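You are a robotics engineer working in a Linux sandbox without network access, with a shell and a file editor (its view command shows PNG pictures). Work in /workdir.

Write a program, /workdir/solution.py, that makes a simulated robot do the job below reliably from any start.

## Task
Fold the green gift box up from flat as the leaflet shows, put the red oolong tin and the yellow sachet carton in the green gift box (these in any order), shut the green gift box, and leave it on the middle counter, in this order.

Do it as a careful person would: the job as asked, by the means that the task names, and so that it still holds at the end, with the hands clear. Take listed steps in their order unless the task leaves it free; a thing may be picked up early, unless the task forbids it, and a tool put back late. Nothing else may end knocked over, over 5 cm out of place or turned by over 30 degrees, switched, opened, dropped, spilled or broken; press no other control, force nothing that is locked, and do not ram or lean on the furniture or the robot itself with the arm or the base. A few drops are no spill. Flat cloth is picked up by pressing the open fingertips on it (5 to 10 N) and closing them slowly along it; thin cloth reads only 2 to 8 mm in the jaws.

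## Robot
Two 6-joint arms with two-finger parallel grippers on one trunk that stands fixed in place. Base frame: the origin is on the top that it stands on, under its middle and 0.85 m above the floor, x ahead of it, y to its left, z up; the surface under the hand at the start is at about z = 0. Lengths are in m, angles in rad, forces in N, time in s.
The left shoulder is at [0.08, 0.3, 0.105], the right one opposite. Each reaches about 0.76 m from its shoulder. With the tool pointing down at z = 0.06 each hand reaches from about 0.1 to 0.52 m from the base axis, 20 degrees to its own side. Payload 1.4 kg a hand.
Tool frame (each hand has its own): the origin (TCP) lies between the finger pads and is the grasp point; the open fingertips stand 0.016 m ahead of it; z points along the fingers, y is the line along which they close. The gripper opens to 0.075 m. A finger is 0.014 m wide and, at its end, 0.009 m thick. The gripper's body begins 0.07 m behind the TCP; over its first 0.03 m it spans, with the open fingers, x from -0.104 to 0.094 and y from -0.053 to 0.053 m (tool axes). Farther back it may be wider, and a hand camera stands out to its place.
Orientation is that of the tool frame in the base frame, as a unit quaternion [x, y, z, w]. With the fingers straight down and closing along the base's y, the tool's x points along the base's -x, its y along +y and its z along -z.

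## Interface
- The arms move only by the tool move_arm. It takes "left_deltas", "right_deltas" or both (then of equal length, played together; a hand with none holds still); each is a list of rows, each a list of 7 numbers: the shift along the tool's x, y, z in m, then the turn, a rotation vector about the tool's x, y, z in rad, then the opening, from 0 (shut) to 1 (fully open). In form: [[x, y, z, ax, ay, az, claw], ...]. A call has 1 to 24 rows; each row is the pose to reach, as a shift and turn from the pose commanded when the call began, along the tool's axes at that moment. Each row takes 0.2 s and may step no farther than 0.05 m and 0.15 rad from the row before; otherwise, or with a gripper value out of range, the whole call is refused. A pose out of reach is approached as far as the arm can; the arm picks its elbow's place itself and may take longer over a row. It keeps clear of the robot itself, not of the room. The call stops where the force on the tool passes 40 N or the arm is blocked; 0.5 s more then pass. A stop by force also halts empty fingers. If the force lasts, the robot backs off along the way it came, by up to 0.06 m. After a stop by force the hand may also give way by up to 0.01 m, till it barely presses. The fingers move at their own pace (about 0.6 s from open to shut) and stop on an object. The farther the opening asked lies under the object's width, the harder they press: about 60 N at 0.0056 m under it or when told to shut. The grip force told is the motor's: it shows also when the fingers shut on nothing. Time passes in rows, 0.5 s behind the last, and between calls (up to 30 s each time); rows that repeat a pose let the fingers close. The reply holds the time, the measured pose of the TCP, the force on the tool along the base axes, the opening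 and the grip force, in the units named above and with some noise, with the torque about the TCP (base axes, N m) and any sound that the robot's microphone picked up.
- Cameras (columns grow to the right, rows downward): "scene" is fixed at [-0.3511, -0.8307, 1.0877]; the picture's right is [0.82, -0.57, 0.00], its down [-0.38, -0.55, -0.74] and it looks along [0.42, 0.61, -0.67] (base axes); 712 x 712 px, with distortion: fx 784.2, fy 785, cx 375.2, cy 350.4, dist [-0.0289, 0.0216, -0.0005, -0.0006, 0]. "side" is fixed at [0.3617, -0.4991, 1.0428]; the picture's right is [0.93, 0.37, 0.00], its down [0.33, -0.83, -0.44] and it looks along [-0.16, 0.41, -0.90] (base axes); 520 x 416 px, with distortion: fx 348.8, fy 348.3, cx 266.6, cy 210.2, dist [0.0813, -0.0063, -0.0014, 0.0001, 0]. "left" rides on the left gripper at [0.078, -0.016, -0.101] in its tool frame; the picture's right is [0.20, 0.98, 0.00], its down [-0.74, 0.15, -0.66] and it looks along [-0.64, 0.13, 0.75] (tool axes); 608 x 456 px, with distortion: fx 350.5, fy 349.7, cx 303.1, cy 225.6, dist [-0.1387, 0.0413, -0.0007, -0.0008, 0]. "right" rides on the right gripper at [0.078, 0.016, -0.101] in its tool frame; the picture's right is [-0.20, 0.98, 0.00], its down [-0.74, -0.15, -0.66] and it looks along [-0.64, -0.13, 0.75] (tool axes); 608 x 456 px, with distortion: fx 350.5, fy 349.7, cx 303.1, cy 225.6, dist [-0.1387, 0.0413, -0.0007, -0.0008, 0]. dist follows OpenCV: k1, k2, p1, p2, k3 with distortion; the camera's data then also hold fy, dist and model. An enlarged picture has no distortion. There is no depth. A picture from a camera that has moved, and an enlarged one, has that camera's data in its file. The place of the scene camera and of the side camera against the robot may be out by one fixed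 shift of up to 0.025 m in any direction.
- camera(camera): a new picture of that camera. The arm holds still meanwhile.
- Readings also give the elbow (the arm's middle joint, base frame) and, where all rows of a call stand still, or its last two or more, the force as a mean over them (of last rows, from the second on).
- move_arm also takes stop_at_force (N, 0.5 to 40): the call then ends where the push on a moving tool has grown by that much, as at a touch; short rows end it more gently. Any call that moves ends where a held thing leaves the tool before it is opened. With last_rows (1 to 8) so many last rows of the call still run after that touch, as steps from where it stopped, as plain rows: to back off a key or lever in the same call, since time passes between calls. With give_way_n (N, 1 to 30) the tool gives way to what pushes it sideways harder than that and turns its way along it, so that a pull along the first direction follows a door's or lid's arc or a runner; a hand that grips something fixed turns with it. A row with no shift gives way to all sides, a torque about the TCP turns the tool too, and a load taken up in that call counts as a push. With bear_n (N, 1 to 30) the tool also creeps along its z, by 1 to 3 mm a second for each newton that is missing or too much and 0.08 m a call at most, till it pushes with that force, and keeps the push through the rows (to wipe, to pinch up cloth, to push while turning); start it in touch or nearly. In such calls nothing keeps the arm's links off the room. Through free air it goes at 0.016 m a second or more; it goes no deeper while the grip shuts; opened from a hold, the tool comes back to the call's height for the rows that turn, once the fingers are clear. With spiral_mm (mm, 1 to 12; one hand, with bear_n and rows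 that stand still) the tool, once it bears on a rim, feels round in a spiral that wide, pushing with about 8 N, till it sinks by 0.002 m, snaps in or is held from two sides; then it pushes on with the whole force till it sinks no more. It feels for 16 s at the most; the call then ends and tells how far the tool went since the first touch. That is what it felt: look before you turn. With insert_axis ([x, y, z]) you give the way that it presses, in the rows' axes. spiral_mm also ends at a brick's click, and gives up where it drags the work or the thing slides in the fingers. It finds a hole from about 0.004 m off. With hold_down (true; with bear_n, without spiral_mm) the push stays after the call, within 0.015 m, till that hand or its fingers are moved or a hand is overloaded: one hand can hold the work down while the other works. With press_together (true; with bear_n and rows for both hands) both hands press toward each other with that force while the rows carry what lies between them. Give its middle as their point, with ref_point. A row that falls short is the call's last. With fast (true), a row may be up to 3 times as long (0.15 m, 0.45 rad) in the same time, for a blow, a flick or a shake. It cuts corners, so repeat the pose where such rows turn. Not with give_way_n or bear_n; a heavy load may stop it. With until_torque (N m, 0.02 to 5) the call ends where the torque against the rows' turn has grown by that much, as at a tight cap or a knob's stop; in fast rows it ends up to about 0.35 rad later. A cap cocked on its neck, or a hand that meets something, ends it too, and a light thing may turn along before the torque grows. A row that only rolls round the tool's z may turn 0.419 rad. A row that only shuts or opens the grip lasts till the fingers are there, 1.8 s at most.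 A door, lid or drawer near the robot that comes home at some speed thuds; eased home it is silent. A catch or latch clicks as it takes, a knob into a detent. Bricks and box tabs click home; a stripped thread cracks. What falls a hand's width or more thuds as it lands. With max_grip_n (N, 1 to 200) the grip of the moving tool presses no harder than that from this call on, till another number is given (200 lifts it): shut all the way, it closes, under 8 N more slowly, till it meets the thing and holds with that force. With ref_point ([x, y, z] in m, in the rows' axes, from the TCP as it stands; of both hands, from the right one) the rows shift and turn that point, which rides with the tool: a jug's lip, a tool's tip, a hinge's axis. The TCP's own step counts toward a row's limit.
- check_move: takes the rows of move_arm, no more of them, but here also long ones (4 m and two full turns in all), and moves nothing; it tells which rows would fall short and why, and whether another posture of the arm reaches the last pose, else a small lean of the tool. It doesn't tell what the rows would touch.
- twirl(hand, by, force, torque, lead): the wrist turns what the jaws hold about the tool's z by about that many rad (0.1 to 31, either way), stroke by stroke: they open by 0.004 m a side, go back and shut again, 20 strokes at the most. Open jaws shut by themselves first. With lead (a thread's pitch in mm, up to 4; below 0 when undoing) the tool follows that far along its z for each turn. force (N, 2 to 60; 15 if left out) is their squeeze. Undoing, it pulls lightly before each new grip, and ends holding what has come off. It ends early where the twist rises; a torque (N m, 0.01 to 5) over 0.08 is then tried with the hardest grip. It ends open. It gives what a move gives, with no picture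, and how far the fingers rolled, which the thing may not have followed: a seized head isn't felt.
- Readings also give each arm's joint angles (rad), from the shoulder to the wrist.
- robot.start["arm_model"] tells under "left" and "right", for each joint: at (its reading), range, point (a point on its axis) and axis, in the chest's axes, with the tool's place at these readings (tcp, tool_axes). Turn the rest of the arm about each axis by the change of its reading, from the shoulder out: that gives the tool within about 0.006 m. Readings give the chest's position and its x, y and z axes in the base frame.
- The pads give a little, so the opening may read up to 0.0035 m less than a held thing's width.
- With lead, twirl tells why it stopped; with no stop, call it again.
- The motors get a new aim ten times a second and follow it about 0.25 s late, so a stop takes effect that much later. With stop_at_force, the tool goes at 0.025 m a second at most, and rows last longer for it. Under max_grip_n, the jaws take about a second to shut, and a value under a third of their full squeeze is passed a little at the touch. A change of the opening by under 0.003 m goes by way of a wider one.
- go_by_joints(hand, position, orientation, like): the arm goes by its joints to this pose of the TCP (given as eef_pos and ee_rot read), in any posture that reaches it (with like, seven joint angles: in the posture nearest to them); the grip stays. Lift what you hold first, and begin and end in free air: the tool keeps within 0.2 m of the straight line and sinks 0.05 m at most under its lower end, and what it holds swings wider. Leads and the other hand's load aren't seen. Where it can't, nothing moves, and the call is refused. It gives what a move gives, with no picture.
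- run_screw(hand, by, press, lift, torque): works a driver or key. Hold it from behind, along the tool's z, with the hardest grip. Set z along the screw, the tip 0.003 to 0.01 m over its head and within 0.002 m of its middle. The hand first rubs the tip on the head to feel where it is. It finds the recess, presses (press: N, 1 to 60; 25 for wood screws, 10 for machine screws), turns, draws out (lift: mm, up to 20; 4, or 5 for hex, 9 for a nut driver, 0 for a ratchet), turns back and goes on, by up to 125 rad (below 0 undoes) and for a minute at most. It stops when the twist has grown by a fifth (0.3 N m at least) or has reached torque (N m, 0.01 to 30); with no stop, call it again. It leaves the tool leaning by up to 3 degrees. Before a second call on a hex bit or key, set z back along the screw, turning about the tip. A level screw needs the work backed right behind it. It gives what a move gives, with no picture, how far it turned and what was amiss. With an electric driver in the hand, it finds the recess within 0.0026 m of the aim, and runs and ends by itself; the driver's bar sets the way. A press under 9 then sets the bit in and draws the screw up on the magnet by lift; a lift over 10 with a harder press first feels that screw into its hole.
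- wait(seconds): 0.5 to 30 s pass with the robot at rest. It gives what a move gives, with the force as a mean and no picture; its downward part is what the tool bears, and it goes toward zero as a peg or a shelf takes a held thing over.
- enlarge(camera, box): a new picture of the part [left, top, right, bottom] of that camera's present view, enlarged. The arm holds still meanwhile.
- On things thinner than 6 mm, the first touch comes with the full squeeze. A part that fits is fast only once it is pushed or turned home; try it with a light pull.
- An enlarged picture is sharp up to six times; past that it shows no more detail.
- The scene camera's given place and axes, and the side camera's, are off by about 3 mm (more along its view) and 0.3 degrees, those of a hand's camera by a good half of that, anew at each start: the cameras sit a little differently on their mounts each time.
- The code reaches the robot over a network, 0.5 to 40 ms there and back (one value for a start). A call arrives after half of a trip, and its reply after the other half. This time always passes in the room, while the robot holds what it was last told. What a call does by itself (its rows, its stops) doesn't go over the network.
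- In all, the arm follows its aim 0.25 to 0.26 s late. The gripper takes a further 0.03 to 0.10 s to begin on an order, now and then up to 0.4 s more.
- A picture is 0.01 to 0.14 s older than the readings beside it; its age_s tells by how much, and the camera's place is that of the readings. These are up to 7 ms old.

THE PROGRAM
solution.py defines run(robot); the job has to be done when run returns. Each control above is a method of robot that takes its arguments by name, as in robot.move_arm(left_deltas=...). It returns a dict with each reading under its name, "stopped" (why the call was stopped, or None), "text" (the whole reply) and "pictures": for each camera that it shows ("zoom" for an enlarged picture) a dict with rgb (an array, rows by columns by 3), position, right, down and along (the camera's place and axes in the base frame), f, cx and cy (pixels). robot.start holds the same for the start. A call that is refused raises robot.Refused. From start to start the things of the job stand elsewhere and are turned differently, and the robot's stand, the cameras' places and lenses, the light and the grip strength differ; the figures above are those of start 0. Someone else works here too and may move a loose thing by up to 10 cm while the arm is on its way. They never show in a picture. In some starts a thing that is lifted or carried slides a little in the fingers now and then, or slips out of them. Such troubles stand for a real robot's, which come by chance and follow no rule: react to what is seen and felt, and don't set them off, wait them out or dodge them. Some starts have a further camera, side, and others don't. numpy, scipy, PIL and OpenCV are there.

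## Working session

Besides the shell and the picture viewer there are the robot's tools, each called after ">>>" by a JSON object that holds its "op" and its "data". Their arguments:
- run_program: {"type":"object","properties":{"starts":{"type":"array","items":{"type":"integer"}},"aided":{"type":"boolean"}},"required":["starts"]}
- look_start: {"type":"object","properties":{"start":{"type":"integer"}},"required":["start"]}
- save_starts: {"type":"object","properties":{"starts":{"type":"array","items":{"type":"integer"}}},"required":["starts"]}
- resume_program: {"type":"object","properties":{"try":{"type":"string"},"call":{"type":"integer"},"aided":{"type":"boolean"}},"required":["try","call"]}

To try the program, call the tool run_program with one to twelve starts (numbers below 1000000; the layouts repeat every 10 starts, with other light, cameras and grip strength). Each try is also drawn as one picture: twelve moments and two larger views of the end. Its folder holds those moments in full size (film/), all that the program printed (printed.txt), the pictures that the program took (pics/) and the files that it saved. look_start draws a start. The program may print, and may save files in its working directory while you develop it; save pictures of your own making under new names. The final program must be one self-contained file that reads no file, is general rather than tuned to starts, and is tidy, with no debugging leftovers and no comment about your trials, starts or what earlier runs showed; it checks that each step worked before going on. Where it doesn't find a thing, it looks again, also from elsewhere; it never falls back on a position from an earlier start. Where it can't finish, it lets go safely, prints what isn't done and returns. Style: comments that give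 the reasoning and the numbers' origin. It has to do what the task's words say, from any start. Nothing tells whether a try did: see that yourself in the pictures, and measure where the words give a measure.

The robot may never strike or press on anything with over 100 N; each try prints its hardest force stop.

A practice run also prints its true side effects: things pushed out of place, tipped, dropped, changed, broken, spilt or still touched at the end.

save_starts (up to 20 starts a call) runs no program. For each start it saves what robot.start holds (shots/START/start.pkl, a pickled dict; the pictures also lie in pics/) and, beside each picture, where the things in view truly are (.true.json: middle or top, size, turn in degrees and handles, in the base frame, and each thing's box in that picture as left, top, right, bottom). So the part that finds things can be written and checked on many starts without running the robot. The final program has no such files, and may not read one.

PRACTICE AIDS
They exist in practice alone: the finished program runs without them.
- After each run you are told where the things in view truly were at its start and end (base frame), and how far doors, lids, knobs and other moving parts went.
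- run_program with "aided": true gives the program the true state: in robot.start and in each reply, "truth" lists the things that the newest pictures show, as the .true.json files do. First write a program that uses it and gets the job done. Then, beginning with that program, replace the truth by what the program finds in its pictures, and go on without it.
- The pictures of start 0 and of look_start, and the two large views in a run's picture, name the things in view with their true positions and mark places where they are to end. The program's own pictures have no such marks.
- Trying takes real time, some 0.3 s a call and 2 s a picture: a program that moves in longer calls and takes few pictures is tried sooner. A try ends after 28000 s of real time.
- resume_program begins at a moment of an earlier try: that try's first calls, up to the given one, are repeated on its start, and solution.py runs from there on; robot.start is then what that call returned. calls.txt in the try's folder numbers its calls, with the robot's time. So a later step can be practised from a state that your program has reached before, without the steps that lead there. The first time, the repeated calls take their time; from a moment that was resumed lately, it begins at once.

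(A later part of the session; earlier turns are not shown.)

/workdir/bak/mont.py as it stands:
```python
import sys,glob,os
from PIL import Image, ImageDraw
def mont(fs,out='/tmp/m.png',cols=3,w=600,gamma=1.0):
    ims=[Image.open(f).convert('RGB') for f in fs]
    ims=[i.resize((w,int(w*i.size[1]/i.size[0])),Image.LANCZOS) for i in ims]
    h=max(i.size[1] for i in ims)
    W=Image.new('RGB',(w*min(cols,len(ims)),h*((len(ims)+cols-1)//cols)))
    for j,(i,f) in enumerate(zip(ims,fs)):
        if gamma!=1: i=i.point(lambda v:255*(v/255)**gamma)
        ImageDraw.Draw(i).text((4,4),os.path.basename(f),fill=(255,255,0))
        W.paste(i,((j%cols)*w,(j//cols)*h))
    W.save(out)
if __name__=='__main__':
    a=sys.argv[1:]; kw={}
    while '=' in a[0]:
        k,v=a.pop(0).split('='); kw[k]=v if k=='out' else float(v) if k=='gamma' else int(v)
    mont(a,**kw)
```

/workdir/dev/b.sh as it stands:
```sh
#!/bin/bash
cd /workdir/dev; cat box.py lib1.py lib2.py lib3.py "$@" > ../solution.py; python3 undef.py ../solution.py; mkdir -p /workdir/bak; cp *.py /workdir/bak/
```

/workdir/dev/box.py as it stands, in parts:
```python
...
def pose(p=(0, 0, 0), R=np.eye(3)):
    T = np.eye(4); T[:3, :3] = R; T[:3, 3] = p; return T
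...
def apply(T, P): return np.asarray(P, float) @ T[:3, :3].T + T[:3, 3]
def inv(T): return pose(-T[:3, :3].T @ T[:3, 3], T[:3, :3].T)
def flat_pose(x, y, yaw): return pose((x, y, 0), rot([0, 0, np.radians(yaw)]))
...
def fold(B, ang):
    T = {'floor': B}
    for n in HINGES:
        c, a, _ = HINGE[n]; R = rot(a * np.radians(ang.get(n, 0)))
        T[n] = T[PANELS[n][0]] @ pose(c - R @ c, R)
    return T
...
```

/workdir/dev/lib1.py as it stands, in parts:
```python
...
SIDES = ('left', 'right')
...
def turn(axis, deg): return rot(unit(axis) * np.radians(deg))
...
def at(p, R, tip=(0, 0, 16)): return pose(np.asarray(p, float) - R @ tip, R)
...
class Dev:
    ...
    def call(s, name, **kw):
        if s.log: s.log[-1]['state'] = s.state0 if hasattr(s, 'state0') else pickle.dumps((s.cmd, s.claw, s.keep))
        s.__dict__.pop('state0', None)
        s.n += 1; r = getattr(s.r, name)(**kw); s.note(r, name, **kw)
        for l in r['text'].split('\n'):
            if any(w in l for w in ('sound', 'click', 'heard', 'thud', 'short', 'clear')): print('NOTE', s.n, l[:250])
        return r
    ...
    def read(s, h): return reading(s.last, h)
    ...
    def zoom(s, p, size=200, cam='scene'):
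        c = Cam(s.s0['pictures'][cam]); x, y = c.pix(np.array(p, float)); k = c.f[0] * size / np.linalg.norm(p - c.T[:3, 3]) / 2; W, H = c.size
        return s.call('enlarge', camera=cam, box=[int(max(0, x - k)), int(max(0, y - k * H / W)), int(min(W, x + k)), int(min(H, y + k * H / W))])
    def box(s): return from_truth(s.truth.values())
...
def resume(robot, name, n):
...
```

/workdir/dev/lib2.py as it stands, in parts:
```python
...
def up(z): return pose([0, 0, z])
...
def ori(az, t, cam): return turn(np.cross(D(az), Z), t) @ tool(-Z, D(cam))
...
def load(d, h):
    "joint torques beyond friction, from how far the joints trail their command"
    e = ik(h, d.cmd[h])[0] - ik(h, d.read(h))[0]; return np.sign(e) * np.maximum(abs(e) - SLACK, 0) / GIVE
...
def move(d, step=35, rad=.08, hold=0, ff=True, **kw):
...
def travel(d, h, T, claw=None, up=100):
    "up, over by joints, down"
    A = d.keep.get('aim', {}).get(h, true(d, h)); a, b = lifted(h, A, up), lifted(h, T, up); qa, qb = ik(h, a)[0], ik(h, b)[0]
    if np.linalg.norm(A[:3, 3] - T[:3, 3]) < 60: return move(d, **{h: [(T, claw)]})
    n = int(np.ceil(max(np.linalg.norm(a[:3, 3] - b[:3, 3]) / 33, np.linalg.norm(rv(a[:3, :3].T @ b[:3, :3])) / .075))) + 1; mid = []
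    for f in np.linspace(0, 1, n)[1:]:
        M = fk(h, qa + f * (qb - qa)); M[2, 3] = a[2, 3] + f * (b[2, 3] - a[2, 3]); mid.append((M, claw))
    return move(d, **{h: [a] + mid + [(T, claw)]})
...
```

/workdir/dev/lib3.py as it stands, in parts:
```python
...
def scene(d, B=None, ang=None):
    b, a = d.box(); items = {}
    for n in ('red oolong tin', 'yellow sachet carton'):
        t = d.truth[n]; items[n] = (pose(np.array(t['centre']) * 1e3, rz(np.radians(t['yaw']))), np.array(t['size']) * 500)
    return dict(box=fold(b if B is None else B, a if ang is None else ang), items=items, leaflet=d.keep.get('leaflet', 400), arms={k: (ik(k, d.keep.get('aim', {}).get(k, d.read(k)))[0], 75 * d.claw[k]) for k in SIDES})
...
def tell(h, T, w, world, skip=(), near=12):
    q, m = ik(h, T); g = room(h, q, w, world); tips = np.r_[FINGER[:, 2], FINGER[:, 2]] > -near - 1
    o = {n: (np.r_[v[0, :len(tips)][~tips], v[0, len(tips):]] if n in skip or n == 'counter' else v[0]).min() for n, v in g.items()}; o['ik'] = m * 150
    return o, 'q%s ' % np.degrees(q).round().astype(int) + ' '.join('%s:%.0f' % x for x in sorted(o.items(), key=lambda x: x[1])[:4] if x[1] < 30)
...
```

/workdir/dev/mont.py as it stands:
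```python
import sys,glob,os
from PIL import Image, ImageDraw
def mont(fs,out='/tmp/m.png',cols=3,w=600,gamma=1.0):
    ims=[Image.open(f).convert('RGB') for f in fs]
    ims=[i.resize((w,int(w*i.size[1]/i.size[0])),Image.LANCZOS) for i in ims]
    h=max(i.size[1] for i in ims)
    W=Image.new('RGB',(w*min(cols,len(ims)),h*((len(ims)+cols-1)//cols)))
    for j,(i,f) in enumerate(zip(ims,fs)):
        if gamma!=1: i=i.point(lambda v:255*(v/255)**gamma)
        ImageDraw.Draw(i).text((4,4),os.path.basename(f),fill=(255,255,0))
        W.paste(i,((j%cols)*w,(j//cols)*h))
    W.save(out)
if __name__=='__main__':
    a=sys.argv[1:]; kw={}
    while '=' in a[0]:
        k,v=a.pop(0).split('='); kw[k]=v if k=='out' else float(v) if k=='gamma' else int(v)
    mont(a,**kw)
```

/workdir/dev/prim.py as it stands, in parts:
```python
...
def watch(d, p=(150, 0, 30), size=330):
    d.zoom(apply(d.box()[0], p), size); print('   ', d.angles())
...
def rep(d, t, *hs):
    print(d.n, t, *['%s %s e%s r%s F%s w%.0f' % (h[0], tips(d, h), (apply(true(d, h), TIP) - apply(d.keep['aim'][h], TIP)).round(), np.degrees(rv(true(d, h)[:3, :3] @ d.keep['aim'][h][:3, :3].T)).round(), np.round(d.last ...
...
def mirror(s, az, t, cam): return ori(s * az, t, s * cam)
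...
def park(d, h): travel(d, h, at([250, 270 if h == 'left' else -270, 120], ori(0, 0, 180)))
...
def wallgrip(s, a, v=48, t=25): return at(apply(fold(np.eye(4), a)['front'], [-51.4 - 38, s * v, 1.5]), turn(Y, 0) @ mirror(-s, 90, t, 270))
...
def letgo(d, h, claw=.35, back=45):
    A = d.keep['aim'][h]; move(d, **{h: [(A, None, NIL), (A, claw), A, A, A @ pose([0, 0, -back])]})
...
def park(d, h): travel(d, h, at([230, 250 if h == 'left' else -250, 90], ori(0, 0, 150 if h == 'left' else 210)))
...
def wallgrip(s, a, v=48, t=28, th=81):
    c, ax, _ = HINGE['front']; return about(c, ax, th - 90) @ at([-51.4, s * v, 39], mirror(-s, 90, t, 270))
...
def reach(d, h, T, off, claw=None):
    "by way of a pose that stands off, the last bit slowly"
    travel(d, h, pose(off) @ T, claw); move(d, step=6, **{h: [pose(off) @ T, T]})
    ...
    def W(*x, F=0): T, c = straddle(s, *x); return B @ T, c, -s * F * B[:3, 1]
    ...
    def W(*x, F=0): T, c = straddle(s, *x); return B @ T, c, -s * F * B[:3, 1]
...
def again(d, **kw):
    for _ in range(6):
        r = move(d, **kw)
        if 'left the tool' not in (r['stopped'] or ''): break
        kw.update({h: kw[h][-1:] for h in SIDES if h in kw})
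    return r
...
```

>>> {"op": "resume_program", "data": {"try": "079_start9", "call": 395, "aided": true}}

```text
start 9: the program ran to its end; ended at 908 s after 32 calls; force stops 0; side effects: none; picture: runs/080_start9/film.png
truly, at the start (base frame, m): green gift box middle [0.133, 0.069, 0.002], turned -102.0 degrees; red oolong tin middle [0.289, 0.321, 0.009], turned 114.0 degrees; green gift box inside top [0.137, 0.068, 0.003], turned -102.0 degrees; yellow sachet carton middle [0.372, -0.156, 0.009], turned 23.0 degrees; middle counter top [0.23, 0.02, 0.0], turned -90.0 degrees; gift box leaflet middle [0.504, 0.117, 0.133], turned -90.0 degrees; green gift box left lid wing middle [0.311, 0.128, 0.002], turned to 0.0 degrees (shut 90.0, open 0.0); green gift box left back ear middle [0.233, 0.153, 0.002], turned to 0.0 degrees (shut 90.0, open 0.0); green gift box left inner wall middle [0.17, 0.246, 0.002], turned to -0.0 degrees (shut 90.0, open 0.0); green gift box left wall top middle [0.163, 0.213, 0.002], turned to -0.0 degrees (shut 90.0, open 0.0); green gift box left outer wall middle [0.156, 0.18, 0.002], turned to -0.0 degrees (shut 90.0, open 0.0); green gift box right lid wing middle [0.273, -0.057, 0.002], turned to 0.0 degrees (shut 90.0, open 0.0); green gift box tuck flap middle [0.367, 0.02, 0.002], turned to -0.0 degrees (shut 90.0, open 0.0); green gift box lid middle [0.292, 0.035, 0.002], turned to -0.0 degrees (shut 90.0, open 0.0); green gift box back wall middle [0.213, 0.052, 0.002], turned to -0.0 degrees (shut 90.0, open 0.0); green gift box right back ear middle [0.191, -0.048, 0.002], turned to 0.0 degrees (shut 90.0, open 0.0)
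truly, at the end (base frame, m): green gift box middle [0.307, 0.066, 0.002], turned -149.0 degrees; red oolong tin middle [0.32, 0.067, 0.029], turned 30.0 degrees; yellow sachet carton middle [0.317, 0.058, 0.012], turned 32.0 degrees; middle counter top [0.23, 0.02, 0.0], turned -90.0 degrees; green gift box tuck flap middle [0.295, 0.087, 0.153], turned to 54.3 degrees (shut 90.0, open 0.0); green gift box lid middle [0.321, 0.043, 0.106], turned to 27.5 degrees (shut 90.0, open 0.0); green gift box right lid wing middle [0.254, 0.026, 0.096], turned to 103.5 degrees (shut 90.0, open 0.0); green gift box left lid wing middle [0.371, 0.095, 0.096], turned to 97.0 degrees (shut 90.0, open 0.0); green gift box left wall top middle [0.376, 0.107, 0.063], turned to 83.7 degrees (shut 90.0, open 0.0); green gift box right wall top middle [0.238, 0.025, 0.062], turned to 94.6 degrees (shut 90.0, open 0.0); green gift box back wall middle [0.333, 0.022, 0.032], turned to 91.0 degrees (shut 90.0, open 0.0); green gift box front wall middle [0.281, 0.11, 0.032], turned to 90.6 degrees (shut 90.0, open 0.0); green gift box left inner wall middle [0.373, 0.105, 0.034], turned to 95.6 degrees (shut 90.0, open 0.0); green gift box right inner wall middle [0.242, 0.027, 0.032], turned to 84.7 degrees (shut 90.0, open 0.0); green gift box left outer wall middle [0.379, 0.109, 0.032], turned to 89.6 degrees (shut 90.0, open 0.0); green gift box right outer wall middle [0.236, 0.023, 0.032], turned to 89.6 degrees (shut 90.0, open 0.0)
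truly, parts that move: green gift box left lid wing turns from 90 (shut) to 0 (open) degrees: 0 at the start, -0.2 to 172 on the way, 97 at the end; green gift box left back ear turns from 90 (shut) to 0 (open) degrees: 0 at the start, 0 to 89.5 on the way, 89.5 at the end; green gift box left inner wall turns from 90 (shut) to 0 (open) degrees: -0 at the start, -0 to 95.6 on the way, 95.6 at the end; green gift box left wall top turns from 90 (shut) to 0 (open) degrees: -0 at the start, -0 to 83.9 on the way, 83.7 at the end; green gift box left outer wall turns from 90 (shut) to 0 (open) degrees: -0 at the start, -0 to 89.6 on the way, 89.6 at the end; green gift box right lid wing turns from 90 (shut) to 0 (open) degrees: 0 at the start, 0 to 172 on the way, 103.5 at the end; green gift box tuck flap turns from 90 (shut) to 0 (open) degrees: -0 at the start, -0 to 96.5 on the way, 54.3 at the end; green gift box lid turns from 90 (shut) to 0 (open) degrees: -0 at the start, -2.5 to 64.3 on the way, 27.5 at the end
    [250. 108.   2.] -23 t0 | back=84 bearL=89 bearR=89 fearL=89 fearR=89 front=90 innerL=96 innerR=88 lid=6 outerL=90 outerR=90 topL=84 topR=92 tuck=40 wingL=97 wingR=172
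400 lid r [ 32.7 -51.7  93.6] e[-1. -1. -3.] r[ 0.  1. -0.] F[-1. -2.  7.] w4 [253. 109.   2.] -26 t0 | back=91 lid=21 tuck=43
402 lid r [ 19.3 -51.8  84.4] e[-2.  0. -1.] r[ 0.  0. -0.] F[-0. -1.  8.] w4 [253. 109.   2.] -26 t0 | lid=45
406 tuck l [-60.2   7.2 110.6] e[-1.  3. -4.] r[1. 1. 0.] F[-3. -0.  4.] w0 [253. 109.   2.] -26 t0 | tuck=72
408 tuck l [-52.5   7.6  99.4] e[ 1.  3. -2.] r[1. 0. 1.] F[-5.  3.  6.] w0 [256. 107.   2.] -27 t0 | tuck=91
410 tuck l [-53.1   7.7  94.9] e[2. 3. 0.] r[ 0. -0.  1.] F[-8.  6.  9.] w0 [267.  98.   2.] -31 t1 | lid=49
412 both l [-56.3   7.2  78.1] e[-1.  3. -3.] r[0. 1. 1.] F[-9.  5.  7.] w0 r [ 15.6 -52.   78.1] e[  9. -16.  -4.] r[-3. -2. -4.] F[ 6. -3.  6.] w4 [273.  91.   2.] -34 t1 | lid=58 tuck=96
414 both l [-58.8   6.2  73. ] e[-3.  6. -5.] r[1. 2. 1.] F[-7.  2. -2.] w0 r [ 14.7 -52.2  76.3] e[ 11. -20.  -2.] r[-2. -1. -6.] F[ 8. -3.  6.] w4 [277.  86.   2.] -38 t0 | lid=62
416 both l [-59.4   5.8  70.4] e[-7.  6. -5.] r[1. 2. 1.] F[-8.  5. -0.] w0 r [ 14.3 -52.8  75.6] e[ 11. -22.   1.] r[ 1. -1. -8.] F[  1. -10.  12.] w4 [278.  84.   2.] -39 t1 | lid=64 topR=95
418 off l [-73.8  -1.3  83.3] e[-3.  2. -2.] r[1. 0. 0.] F[ 1.  3. -2.] w0 [277.  89.   3.] -36 t2 | lid=62 tuck=68
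420 open r [ 17.4 -50.3  84.9] e[ 4. -1.  6.] r[ 1. -1. -0.] F[0. 1. 3.] w20 [275.  91.   2.] -36 t0 | lid=59 tuck=73
422 free r [  7.9 -56.6  84.6] e[-1.  1. -2.] r[-0.  0. -0.] F[ 1.  4. -1.] w20 [257.  35.   2.] -63 t0 | lid=54 tuck=55
426 alone r [ 232.6 -236.7   91.2] e[-6. -5.  1.] r[-1.  1. -0.] F[ 0.  1. -1.] w20 [307.  66.   2.] -59 t0 | innerR=85 lid=28 wingR=104
!! tight route left 29 11.5s
!! reach left -0.03
NOTE 427 left hand out of reach, approached as far as the arm can: row 21 (row 21: joint 4 at its end (1 is at the shoulder); short by 0.006 m and 0.035 rad)
FAILED Short() [('run', 470), ('job', 957), ('shut', 946), ('press', 951), ('reach', 556), ('travel', 397), ('move', 296), ('go', 223)]
```

```bash
cd /workdir; d=$(ls -d runs/080*); ls $d/pics/*.png | xargs -n1 basename | tr '\n' ' '; python3 dev/mont.py gamma=0.6 cols=3 $(ls $d/pics/*zoom.png | sed -n '4,6p;10,12p')
```

```text
463_zoom.png 464_zoom.png 468_zoom.png 470_zoom.png 475_zoom.png 477_zoom.png 479_zoom.png 481_zoom.png 483_zoom.png 485_zoom.png 487_zoom.png 489_zoom.png 491_zoom.png 495_zoom.png 
```

View /tmp/m.png

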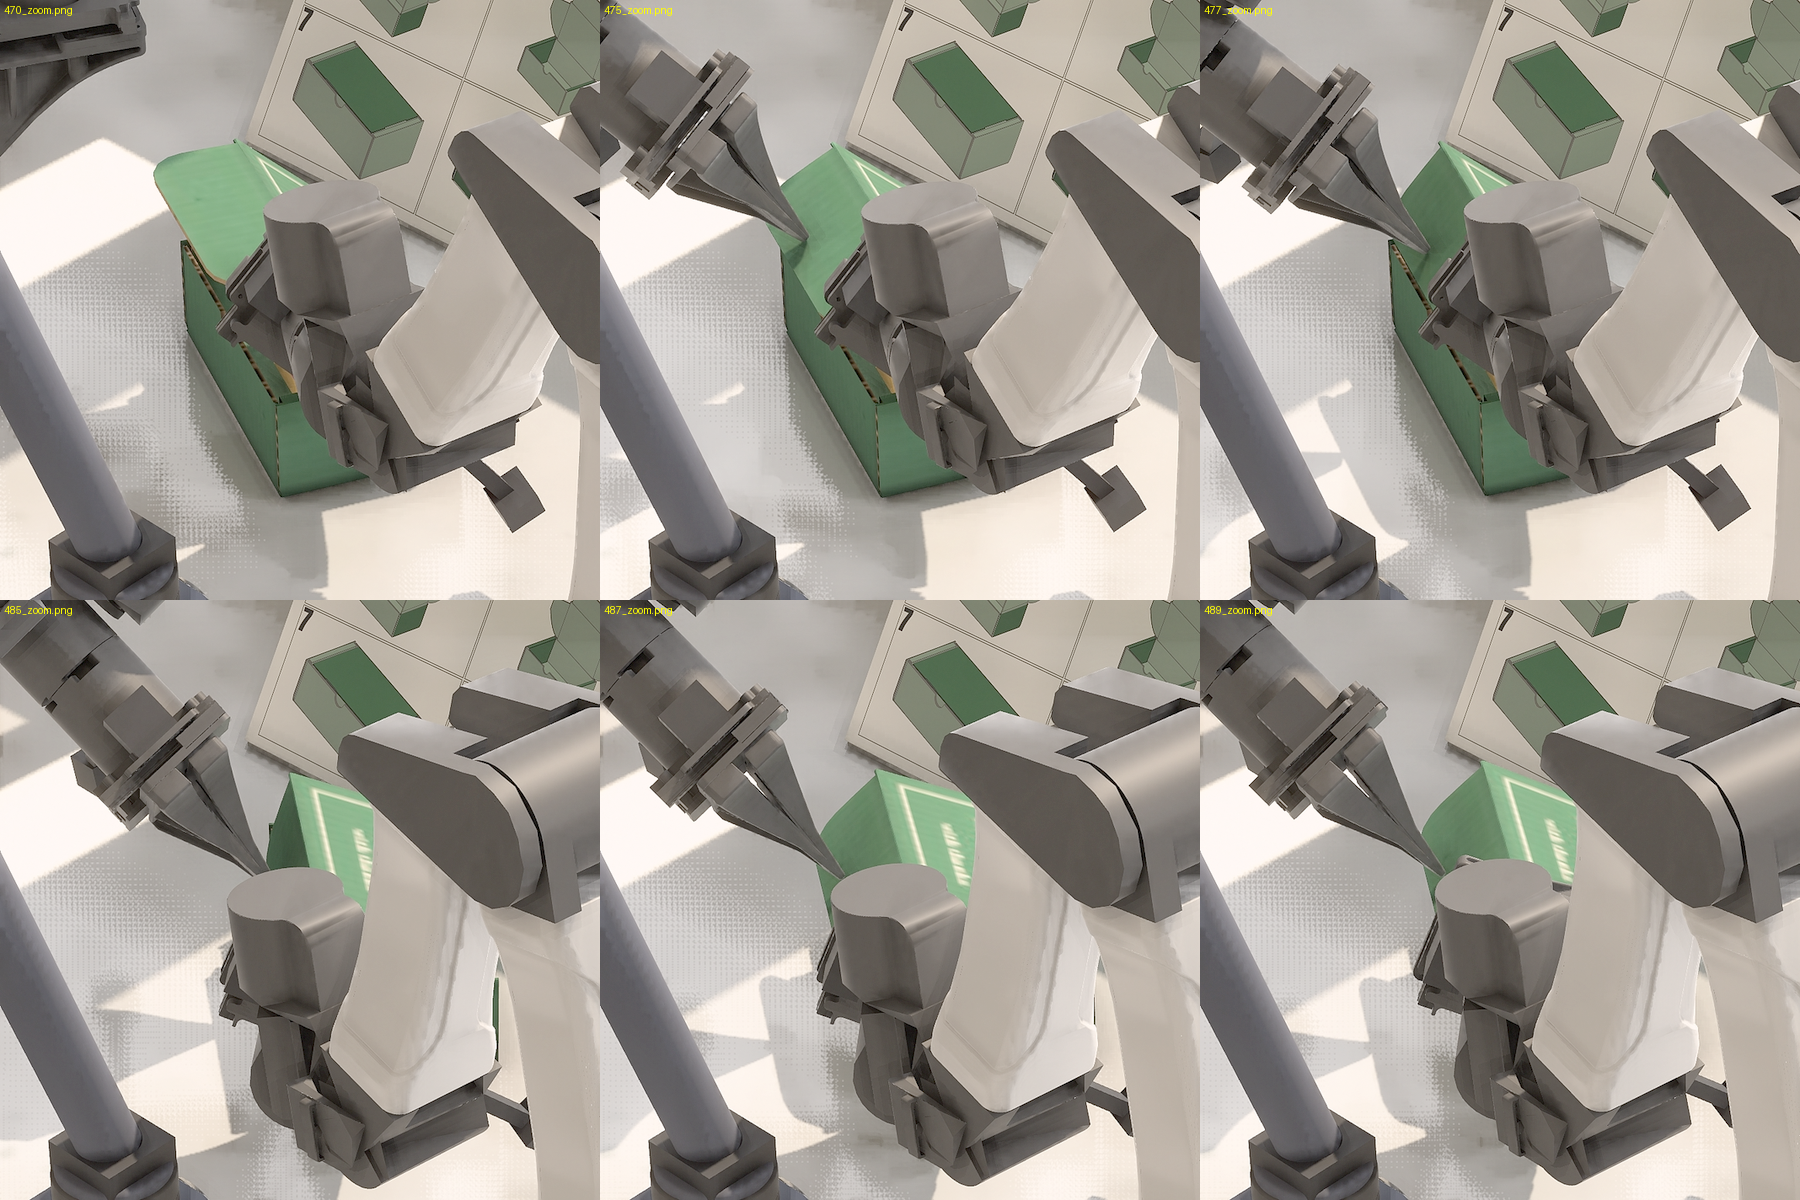

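```bash
cd /workdir/dev; cat >> prim.py <<'E'
def astride(s, lid, th, r, be, gap=0, ga=20, v=0, back=90):
    "open jaws over the ridge: one pad edge on the tuck at r, the other on the lid (box frame)"
    T = fold(np.eye(4), dict(back=back, lid=lid, tuck=th)); p = apply(T['tuck'], [212.1 + r, v, 0])
    R = turn(Y, -(back - 90 + lid - be)) @ mirror(s, 270, ga, 90); y = R[:, 1] * np.sign(R[0, 1]); L = T['lid']
    w = np.clip(apply(inv(L), p)[2] / -(y @ L[:3, 2]) + gap, 0, 75)
    return at(p + y * w / 2, R), w / 75
RIDGE = [(0, 45, 38, 0, 9), (4, 70, 38, 0, 6), (10, 95, 38, 5, 0), (20, 112, 38, 12, 0), (33, 115, 38, 20, 0), (46, 115, 38, 26, 0), (57, 115, 38, 30, 0), (68, 112, 30, 32, 0)]
def ridge(d, s):
    h = SIDES[s < 0]; B, a = d.box()
    def show(t): d.zoom(apply(B, [0, 0, 90]), 330); rep(d, t, h)
    def P(k, F=NIL): T, c = astride(s, *k); return B @ T, c, B[:3, :3] @ F
    T, c, _ = P((a['lid'], a['tuck'], 38, 0, 9), NIL); reach(d, h, up(6) @ T, [0, 0, 15], c)
    for k, F in zip(RIDGE[1:], ([0, 0, -2], [-1, 0, -3], [-2.5, 0, -4], [-2, 0, -4], [-1, 0, -3], [0, 0, -3], [0, 0, -3])):
        again(d, step=6, **{h: [P(k, np.array(F, float))]}); show(k[:2])
    a = d.box()[1]
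    if a['tuck'] < 92: return
    def L(lid, F): p = apply(fold(np.eye(4), dict(back=90, lid=lid))['lid'], [187, 0, 0]); R = turn(Y, -28) @ mirror(s, 270, 20, 90); return B @ at(p, R, [0, 35 * np.sign(R[0, 1]), 16]), 70 / 75, -F * Z
    again(d, hold=2, **{h: [L(68, 1)]}); show('open')
    for l in (78, 90): again(d, step=4, hold=1, **{h: [L(l, 3)]}); show(l)
    again(d, hold=2, **{h: [L(90, 9)]}); d.call('wait', seconds=3); show('pressed')
    T = L(90, 0)[0]; move(d, step=6, **{h: [(T, None, NIL), up(60) @ T]}); show('left'); park(d, h); d.call('wait', seconds=20); show('end'); print({n: round(v) for n, v in d.box()[1].items()})
E
cat > t.py <<'E'
exec(open('box.py').read()); exec(open('lib1.py').read()); exec(open('lib2.py').read()); exec(open('lib3.py').read()); exec(open('prim.py').read())
d=resume(None,'079_start9',395)
for B in (flat_pose(250,107,-23),flat_pose(240,-20,0),flat_pose(245,-40,-25)):
  for s in (1,-1):
    h=SIDES[s<0]; print(B[:2,3],h)
    for k in RIDGE[::2]+RIDGE[-1:]:
        T,c=astride(s,*k); W=scene(d,B,{**d.box()[1],'back':90,'lid':k[0],'tuck':k[1],'wingR':100}); W['arms']={}
        print('  ',k,'w%.0f'%(c*75),tell(h,B@T,c*75,W,('lid','tuck'),25)[1])
E
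python3 t.py
```

```text
[250. 107.] left
   (0, 45, 38, 0, 9) w36 q[-39   9  75  90  19  73] ik:-6 tuck:28
   (10, 95, 38, 5, 0) w40 q[-41  -4  98  75  17  71] 
   (33, 115, 38, 20, 0) w39 q[-45 -17 118  60  14  68] lid:20 tuck:21 front:27
   (57, 115, 38, 30, 0) w42 q[-52 -33 139  42   5  64] front:15 lid:23 tuck:24
   (68, 112, 30, 32, 0) w35 q[-59 -43 149  34  -3  61] front:6 lid:25 tuck:26
[250. 107.] right
   (0, 45, 38, 0, 9) w36 q[59 46 19 95 -3 -7] ik:-19 tuck:28
   (10, 95, 38, 5, 0) w40 q[65 33 51 75  4 -4] 
   (33, 115, 38, 20, 0) w39 q[71 31 64 65 14  0] lid:20 tuck:21 front:26
   (57, 115, 38, 30, 0) w42 q[79 33 71 60 29  3] front:15 lid:23 tuck:24
   (68, 112, 30, 32, 0) w35 q[83 36 71 60 39  5] front:5 lid:25 tuck:26
[240. -20.] left
   (0, 45, 38, 0, 9) w36 q[-53  22  58  83  12  35] ik:13 tuck:28
   (10, 95, 38, 5, 0) w40 q[-59  12  81  67   6  31] 
   (33, 115, 38, 20, 0) w39 q[-66   5  98  53  -3  27] lid:20 tuck:21 front:26
   (57, 115, 38, 30, 0) w42 q[-76   1 113  38 -19  24] front:15 lid:23 tuck:24
   (68, 112, 30, 32, 0) w35 q[-82   1 120  31 -30  22] front:6 lid:25 tuck:26
[240. -20.] right
   (0, 45, 38, 0, 9) w36 q[ 49  14  69  81 -13 -39] ik:18 tuck:28
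   (10, 95, 38, 5, 0) w40 q[ 55   5  89  66  -7 -35] 
   (33, 115, 38, 20, 0) w39 q[ 63  -2 106  53   2 -30] lid:20 tuck:21 front:26
   (57, 115, 38, 30, 0) w42 q[ 74  -7 122  37  18 -26] front:15 lid:23 tuck:24
   (68, 112, 30, 32, 0) w35 q[ 81  -8 128  31  29 -24] front:5 lid:25 tuck:26
[245. -40.] left
   (0, 45, 38, 0, 9) w36 q[-55  40  29 100  17  58] ik:-32 tuck:28
   (10, 95, 38, 5, 0) w40 q[-59  20  71  74  14  55] 
   (33, 115, 38, 20, 0) w39 q[-63   8  95  54   8  52] lid:20 tuck:21 front:27
   (57, 115, 38, 30, 0) w42 q[-70  -3 118  31  -4  51] front:15 lid:23 tuck:24
   (68, 112, 30, 32, 0) w35 q[-75  -8 129  19 -12  51] front:6 lid:25 tuck:26
[245. -40.] right
   (0, 45, 38, 0, 9) w36 q[ 46   6  80  75  -6 -18] tuck:28
   (10, 95, 38, 5, 0) w40 q[ 54   1  94  65   1 -12] 
   (33, 115, 38, 20, 0) w39 q[ 63  -1 105  56  11  -6] lid:20 tuck:21 front:26
   (57, 115, 38, 30, 0) w42 q[ 74   1 113  48  28   0] front:15 lid:23 tuck:24
   (68, 112, 30, 32, 0) w35 q[ 80   5 114  48  39   4] front:5 lid:25 tuck:26
```

```bash
cd /workdir/dev; cat > e44.py <<'E'
FROM = ('079_start9', 393)
def job(d):
    watch(d, (0, 0, 80), 380); B, a = d.box(); d.call('wait', seconds=4); s = -1; h = 'right'
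    G = B @ at(apply(fold(np.eye(4), {'back': 87})['lid'], [150, s * 46, 3]) - [24, 0, 0], mirror(s, 270, 68, 90))
    again(d, hold=2, **{h: [(G, .9)]}); move(d, step=8, **{h: [G @ pose([0, 0, -70])]}); watch(d, (0, 0, 80), 380); travel(d, h, at([220, -330, 90], ori(0, 0, 180)))
    G = flat_pose(245, -30, -20) @ wallgrip(1, a, 34, 38, 89); again(d, step=12, rad=.04, hold=1, left=[(G, None, -2 * Z)]); letgo(d, 'left', .5); travel(d, 'left', at([200, 300, 90], ori(0, 0, 180))); watch(d, (0, 0, 80), 380)
    ridge(d, -1)
E
./b.sh prim.py e44.py
```

```text
built
```

>>> {"op": "resume_program", "data": {"try": "079_start9", "call": 393, "aided": true}}

```text
start 9: the program ran to its end; ended at 892 s after 29 calls; force stops 0; side effects: gift box flap is still touched; picture: runs/081_start9/film.png
truly, at the start (base frame, m): green gift box middle [0.133, 0.069, 0.002], turned -102.0 degrees; red oolong tin middle [0.289, 0.321, 0.009], turned 114.0 degrees; green gift box inside top [0.137, 0.068, 0.003], turned -102.0 degrees; yellow sachet carton middle [0.372, -0.156, 0.009], turned 23.0 degrees; middle counter top [0.23, 0.02, 0.0], turned -90.0 degrees; gift box leaflet middle [0.504, 0.117, 0.133], turned -90.0 degrees; green gift box left lid wing middle [0.311, 0.128, 0.002], turned to 0.0 degrees (shut 90.0, open 0.0); green gift box left back ear middle [0.233, 0.153, 0.002], turned to 0.0 degrees (shut 90.0, open 0.0); green gift box left inner wall middle [0.17, 0.246, 0.002], turned to -0.0 degrees (shut 90.0, open 0.0); green gift box left wall top middle [0.163, 0.213, 0.002], turned to -0.0 degrees (shut 90.0, open 0.0); green gift box left outer wall middle [0.156, 0.18, 0.002], turned to -0.0 degrees (shut 90.0, open 0.0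); green gift box right lid wing middle [0.273, -0.057, 0.002], turned to 0.0 degrees (shut 90.0, open 0.0); green gift box tuck flap middle [0.367, 0.02, 0.002], turned to -0.0 degrees (shut 90.0, open 0.0); green gift box lid middle [0.292, 0.035, 0.002], turned to -0.0 degrees (shut 90.0, open 0.0); green gift box back wall middle [0.213, 0.052, 0.002], turned to -0.0 degrees (shut 90.0, open 0.0); green gift box right back ear middle [0.191, -0.048, 0.002], turned to 0.0 degrees (shut 90.0, open 0.0)
truly, at the end (base frame, m): green gift box middle [0.285, -0.033, 0.002], turned -110.0 degrees; red oolong tin middle [0.306, -0.045, 0.029], turned 70.0 degrees; yellow sachet carton middle [0.298, -0.036, 0.012], turned 71.0 degrees; middle counter top [0.23, 0.02, 0.0], turned -90.0 degrees; green gift box tuck flap middle [0.226, -0.012, 0.083], turned to 51.9 degrees (shut 90.0, open 0.0); green gift box front wall middle [0.237, -0.016, 0.032], turned to 90.5 degrees (shut 90.0, open 0.0); green gift box lid middle [0.291, -0.035, 0.08], turned to 71.2 degrees (shut 90.0, open 0.0); green gift box right lid wing middle [0.259, -0.101, 0.059], turned to 88.8 degrees (shut 90.0, open 0.0); green gift box left lid wing middle [0.308, 0.034, 0.059], turned to 93.2 degrees (shut 90.0, open 0.0); green gift box right wall top middle [0.258, -0.109, 0.062], turned to 92.3 degrees (shut 90.0, open 0.0); green gift box left wall top middle [0.312, 0.042, 0.063], turned to 83.7 degrees (shut 90.0, open 0.0); green gift box left inner wall middle [0.311, 0.039, 0.034], turned to 95.6 degrees (shut 90.0, open 0.0); green gift box right outer wall middle [0.257, -0.112, 0.032], turned to 89.5 degrees (shut 90.0, open 0.0); green gift box left outer wall middle [0.314, 0.045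, 0.032], turned to 89.6 degrees (shut 90.0, open 0.0); green gift box back wall middle [0.334, -0.051, 0.032], turned to 88.6 degrees (shut 90.0, open 0.0); gift box leaflet middle [0.504, 0.117, 0.133], turned -90.0 degrees
truly, parts that move: green gift box left lid wing turns from 90 (shut) to 0 (open) degrees: 0 at the start, -0.2 to 172 on the way, 93.2 at the end; green gift box left back ear turns from 90 (shut) to 0 (open) degrees: 0 at the start, 0 to 89.5 on the way, 89.4 at the end; green gift box left inner wall turns from 90 (shut) to 0 (open) degrees: -0 at the start, -0 to 95.6 on the way, 95.6 at the end; green gift box left wall top turns from 90 (shut) to 0 (open) degrees: -0 at the start, -0 to 83.9 on the way, 83.7 at the end; green gift box left outer wall turns from 90 (shut) to 0 (open) degrees: -0 at the start, -0 to 89.6 on the way, 89.6 at the end; green gift box right lid wing turns from 90 (shut) to 0 (open) degrees: 0 at the start, 0 to 170.9 on the way, 88.8 at the end; green gift box tuck flap turns from 90 (shut) to 0 (open) degrees: -0 at the start, -0 to 92 on the way, 51.9 at the end; green gift box lid turns from 90 (shut) to 0 (open) degrees: -0 at the start, -2.5 to 79.4 on the way, 71.2 at the end
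    [251. 107.   2.] -23 t0 | back=84 bearL=89 bearR=89 fearL=89 fearR=89 front=90 innerL=96 innerR=88 lid=3 outerL=90 outerR=90 topL=84 topR=92 tuck=46 wingL=97 wingR=171
    [249. 107.   2.] -24 t0 | back=88 lid=1 tuck=50 wingR=81
    [244. -20.   2.] -21 t0 | lid=-1 wingL=93
!! reach right 0.02
410 (4, 70) r [ 25.4   0.1 173.9] e[-4.  2. -1.] r[-0.  1. -0.] F[3. 4. 5.] w43 [244. -20.   2.] -21 t0 | lid=2 tuck=80
412 (10, 95) r [ 17.2  -0.4 159. ] e[ 0. -1.  5.] r[-0. -2. -1.] F[-2. -3. 12.] w40 [244. -20.   2.] -21 t0 | lid=7 tuck=92
414 (20, 112) r [ -9.2  -0.2 132.9] e[-9.  3. -2.] r[0. 2. 0.] F[0. 2. 6.] w39 [250. -23.  25.] -21 t28 | lid=65 tuck=61 wingR=88
416 (33, 115) r [-25.6  -0.7 115.2] e[-12.   4.  -4.] r[0. 3. 0.] F[1. 4. 5.] w39 [251. -23.  26.] -21 t28 | lid=79 tuck=55
418 (46, 115) r [-61.8  -1.   98.8] e[-7.  3. -5.] r[0. 2. 0.] F[-2. -2.  1.] w41 [281. -32.   2.] -20 t0 | lid=65 tuck=52
420 (57, 115) r [-68.2  -1.   84.5] e[-5.  2. -5.] r[ 0.  1. -0.] F[-2. -6. -1.] w42 [285. -33.   2.] -20 t0 | lid=71
422 (68, 112) r [-77.   -0.9  74.3] e[-5.  2. -6.] r[ 0.  1. -0.] F[-0. -1.  4.] w35 [285. -33.   2.] -20 t0 |
```

```bash
cd /workdir; python3 - <<'E'
import glob,pickle
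for f in sorted(glob.glob('runs/0[2-4]*/log.pkl'))+sorted(glob.glob('runs/07[89]*/log.pkl')):
    try: L=pickle.load(open(f,'rb'))
    except Exception as e: continue
    m=[t['now'] for x in L for t in (x.get('truth') or []) if t['name'].endswith('tuck flap')]
    if m and max(m)>60: print(f.split('/')[1],round(max(m)),end='; ')
E
grep -h tuck runs/078*/printed.txt | cut -c1-160;  d=$(ls -d runs/081*); python3 dev/mont.py gamma=0.6 cols=3 $(ls $d/pics/*zoom.png | tail -8 | head -6)
```

```text
028_start9 98; 029_start9 98; 030_start9 98; 031_start9 98; 032_start9 98; 033_start9 150; 034_start9 111; 035_start9 98; 036_start9 98; 037_start9 98; 038_start9 98; 039_start9 98; 040_start9 98; 041_start9 98; 043_start9 98; 044_start9 98; 045_start9 98; 046_start9 98; 047_start9 98; 048_start9 98; 049_start9 98; 078_start9 98; 079_start9 98; 397 wall r [-54.1 -29.1  39.6] e[4. 3. 1.] r[ 1. -2. -0.] F[0. 5. 9.] w2 [241.  -2.   2.] 0 t0 | back=85 bearL=89 bearR=89 fearL=89 fearR=89 front=87 innerL=96 
410 squeeze l [ 52.5  39.  117.6] e[-0. -9. 18.] r[-4. -2. -3.] F[-1.  1.  8.] w8 [242.  -4.   2.] 0 t0 | lid=3 tuck=27 wingL=172
    [242.  -2.   2.] 1 t0 | lid=0 tuck=30 wingL=83
    [242.  -2.   2.] 1 t0 | lid=-1 tuck=43
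423 tuck 0 42 l [ 46.1   1.6 195.6] e[4. 2. 1.] r[ 0. -1.  1.] F[ 1. -3.  5.] w0 [242.  -2.   7.] 1 t6 | tuck=62
425 tuck 3 65 l [ 18.9  -0.3 179.3] e[-4. -0. -3.] r[ 0.  1. -0.] F[ 1. -3.  4.] w0 [242.  -2.   2.] 1 t1 | tuck=75
427 tuck 6 88 l [  7.9   0.9 161.5] e[-4.  1. -5.] r[ 1.  1. -0.] F[ 0. -4.  4.] w0 [242.  -2.   2.] 1 t0 | tuck=92
429 tuck 22 90 l [-21.4   2.7 139.5] e[-7.  3. -9.] r[ 1.  2. -1.] F[ 0. -4.  2.] w0 [242.  -2.   2.] 1 t0 | lid=1 tuck=46
431 tuck 36 96 l [-34.    2.4 117.2] e[-3.  2. -9.] r[ 1.  1. -1.] F[-1. -3.  1.] w0 [242.  -2.   2.] 1 t0 | 
433 tuck 48 108 l [-37.    1.7  97.7] e[ 0.  2. -5.] r[ 1. -0.  0.] F[ 1. -0.  2.] w0 [242.  -2.   2.] 1 t0 | 
435 tuck 58 114 l [-39.    1.3  83.6] e[ 2.  1. -2.] r[ 1. -1.  0.] F[1. 0. 2.] w0 [242.  -2.   2.] 1 t0 | 
FAILED Short() [('run', 470), ('job', 912), ('tuckway', 907), ('move', 296), ('go', 223)]
```

View /tmp/m.png

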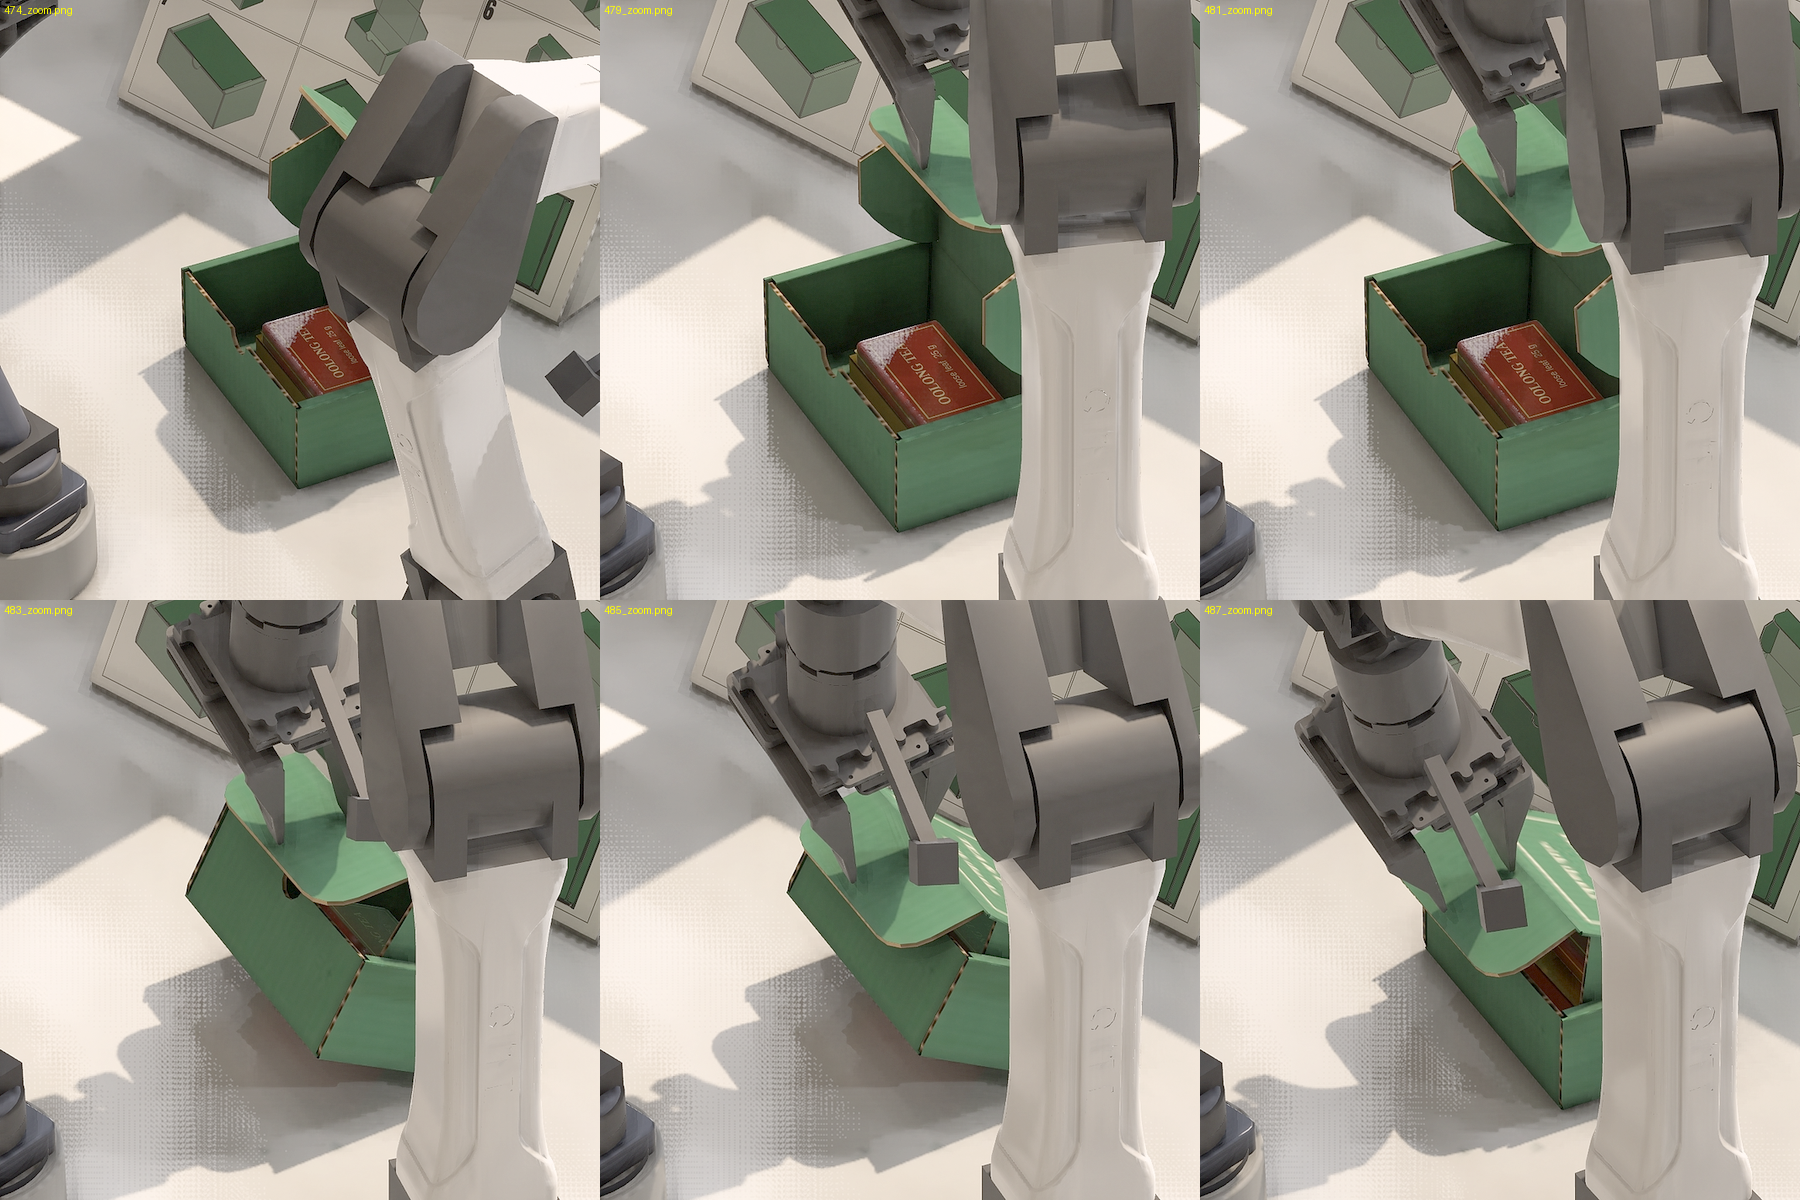

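```bash
cd /workdir/dev; sed -n 403,410p ../runs/081*/calls.txt | cut -c1-60; python3 - <<'E'
s=open('prim.py').read()
s=s.replace("RIDGE = [(0, 45, 38, 0, 9), (4, 70, 38, 0, 6), (10, 95, 38, 5, 0), (20, 112, 38, 12, 0), (33, 115, 38, 20, 0),","RIDGE = [(0, 45, 38, 8, 14), (0, 85, 38, 10, 14), (0, 105, 38, 12, 14), (0, 122, 38, 12, 12), (5, 118, 38, 14, 0), (18, 116, 38, 18, 0), (33, 115, 38, 22, 0),")
s=s.replace("P((a['lid'], a['tuck'], 38, 0, 9), NIL)","P((a['lid'], a['tuck'], 38, 8, 14), NIL)").replace("([0, 0, -2], [-1, 0, -3], [-2.5, 0, -4], [-2, 0, -4], [-1, 0, -3], [0, 0, -3], [0, 0, -3])","([0, 0, -2], [0, 0, -2], [0, 0, -2], [-1, 0, -3], [-2.5, 0, -4], [-1.5, 0, -4], [-.5, 0, -3], [0, 0, -3], [0, 0, -3])").replace("ga=20, v=0","ga=24, v=0")
open('prim.py','w').write(s)
E
cat > e45.py <<'E'
FROM = ('081_start9', 406)
def job(d):
    watch(d, (0, 0, 80), 380); ridge(d, -1)
E
./b.sh prim.py e45.py
```

```text
403 869.8 s move_arm
404 871.1 s move_arm
405 871.1 s enlarge
406 878.5 s move_arm
407 879.2 s move_arm
408 880.5 s move_arm
409 882.1 s move_arm
410 882.1 s enlarge
built
```

```bash
cd /workdir/dev; sed -i 's/406/405/' e45.py; ./b.sh prim.py e45.py
```

```text
built
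```

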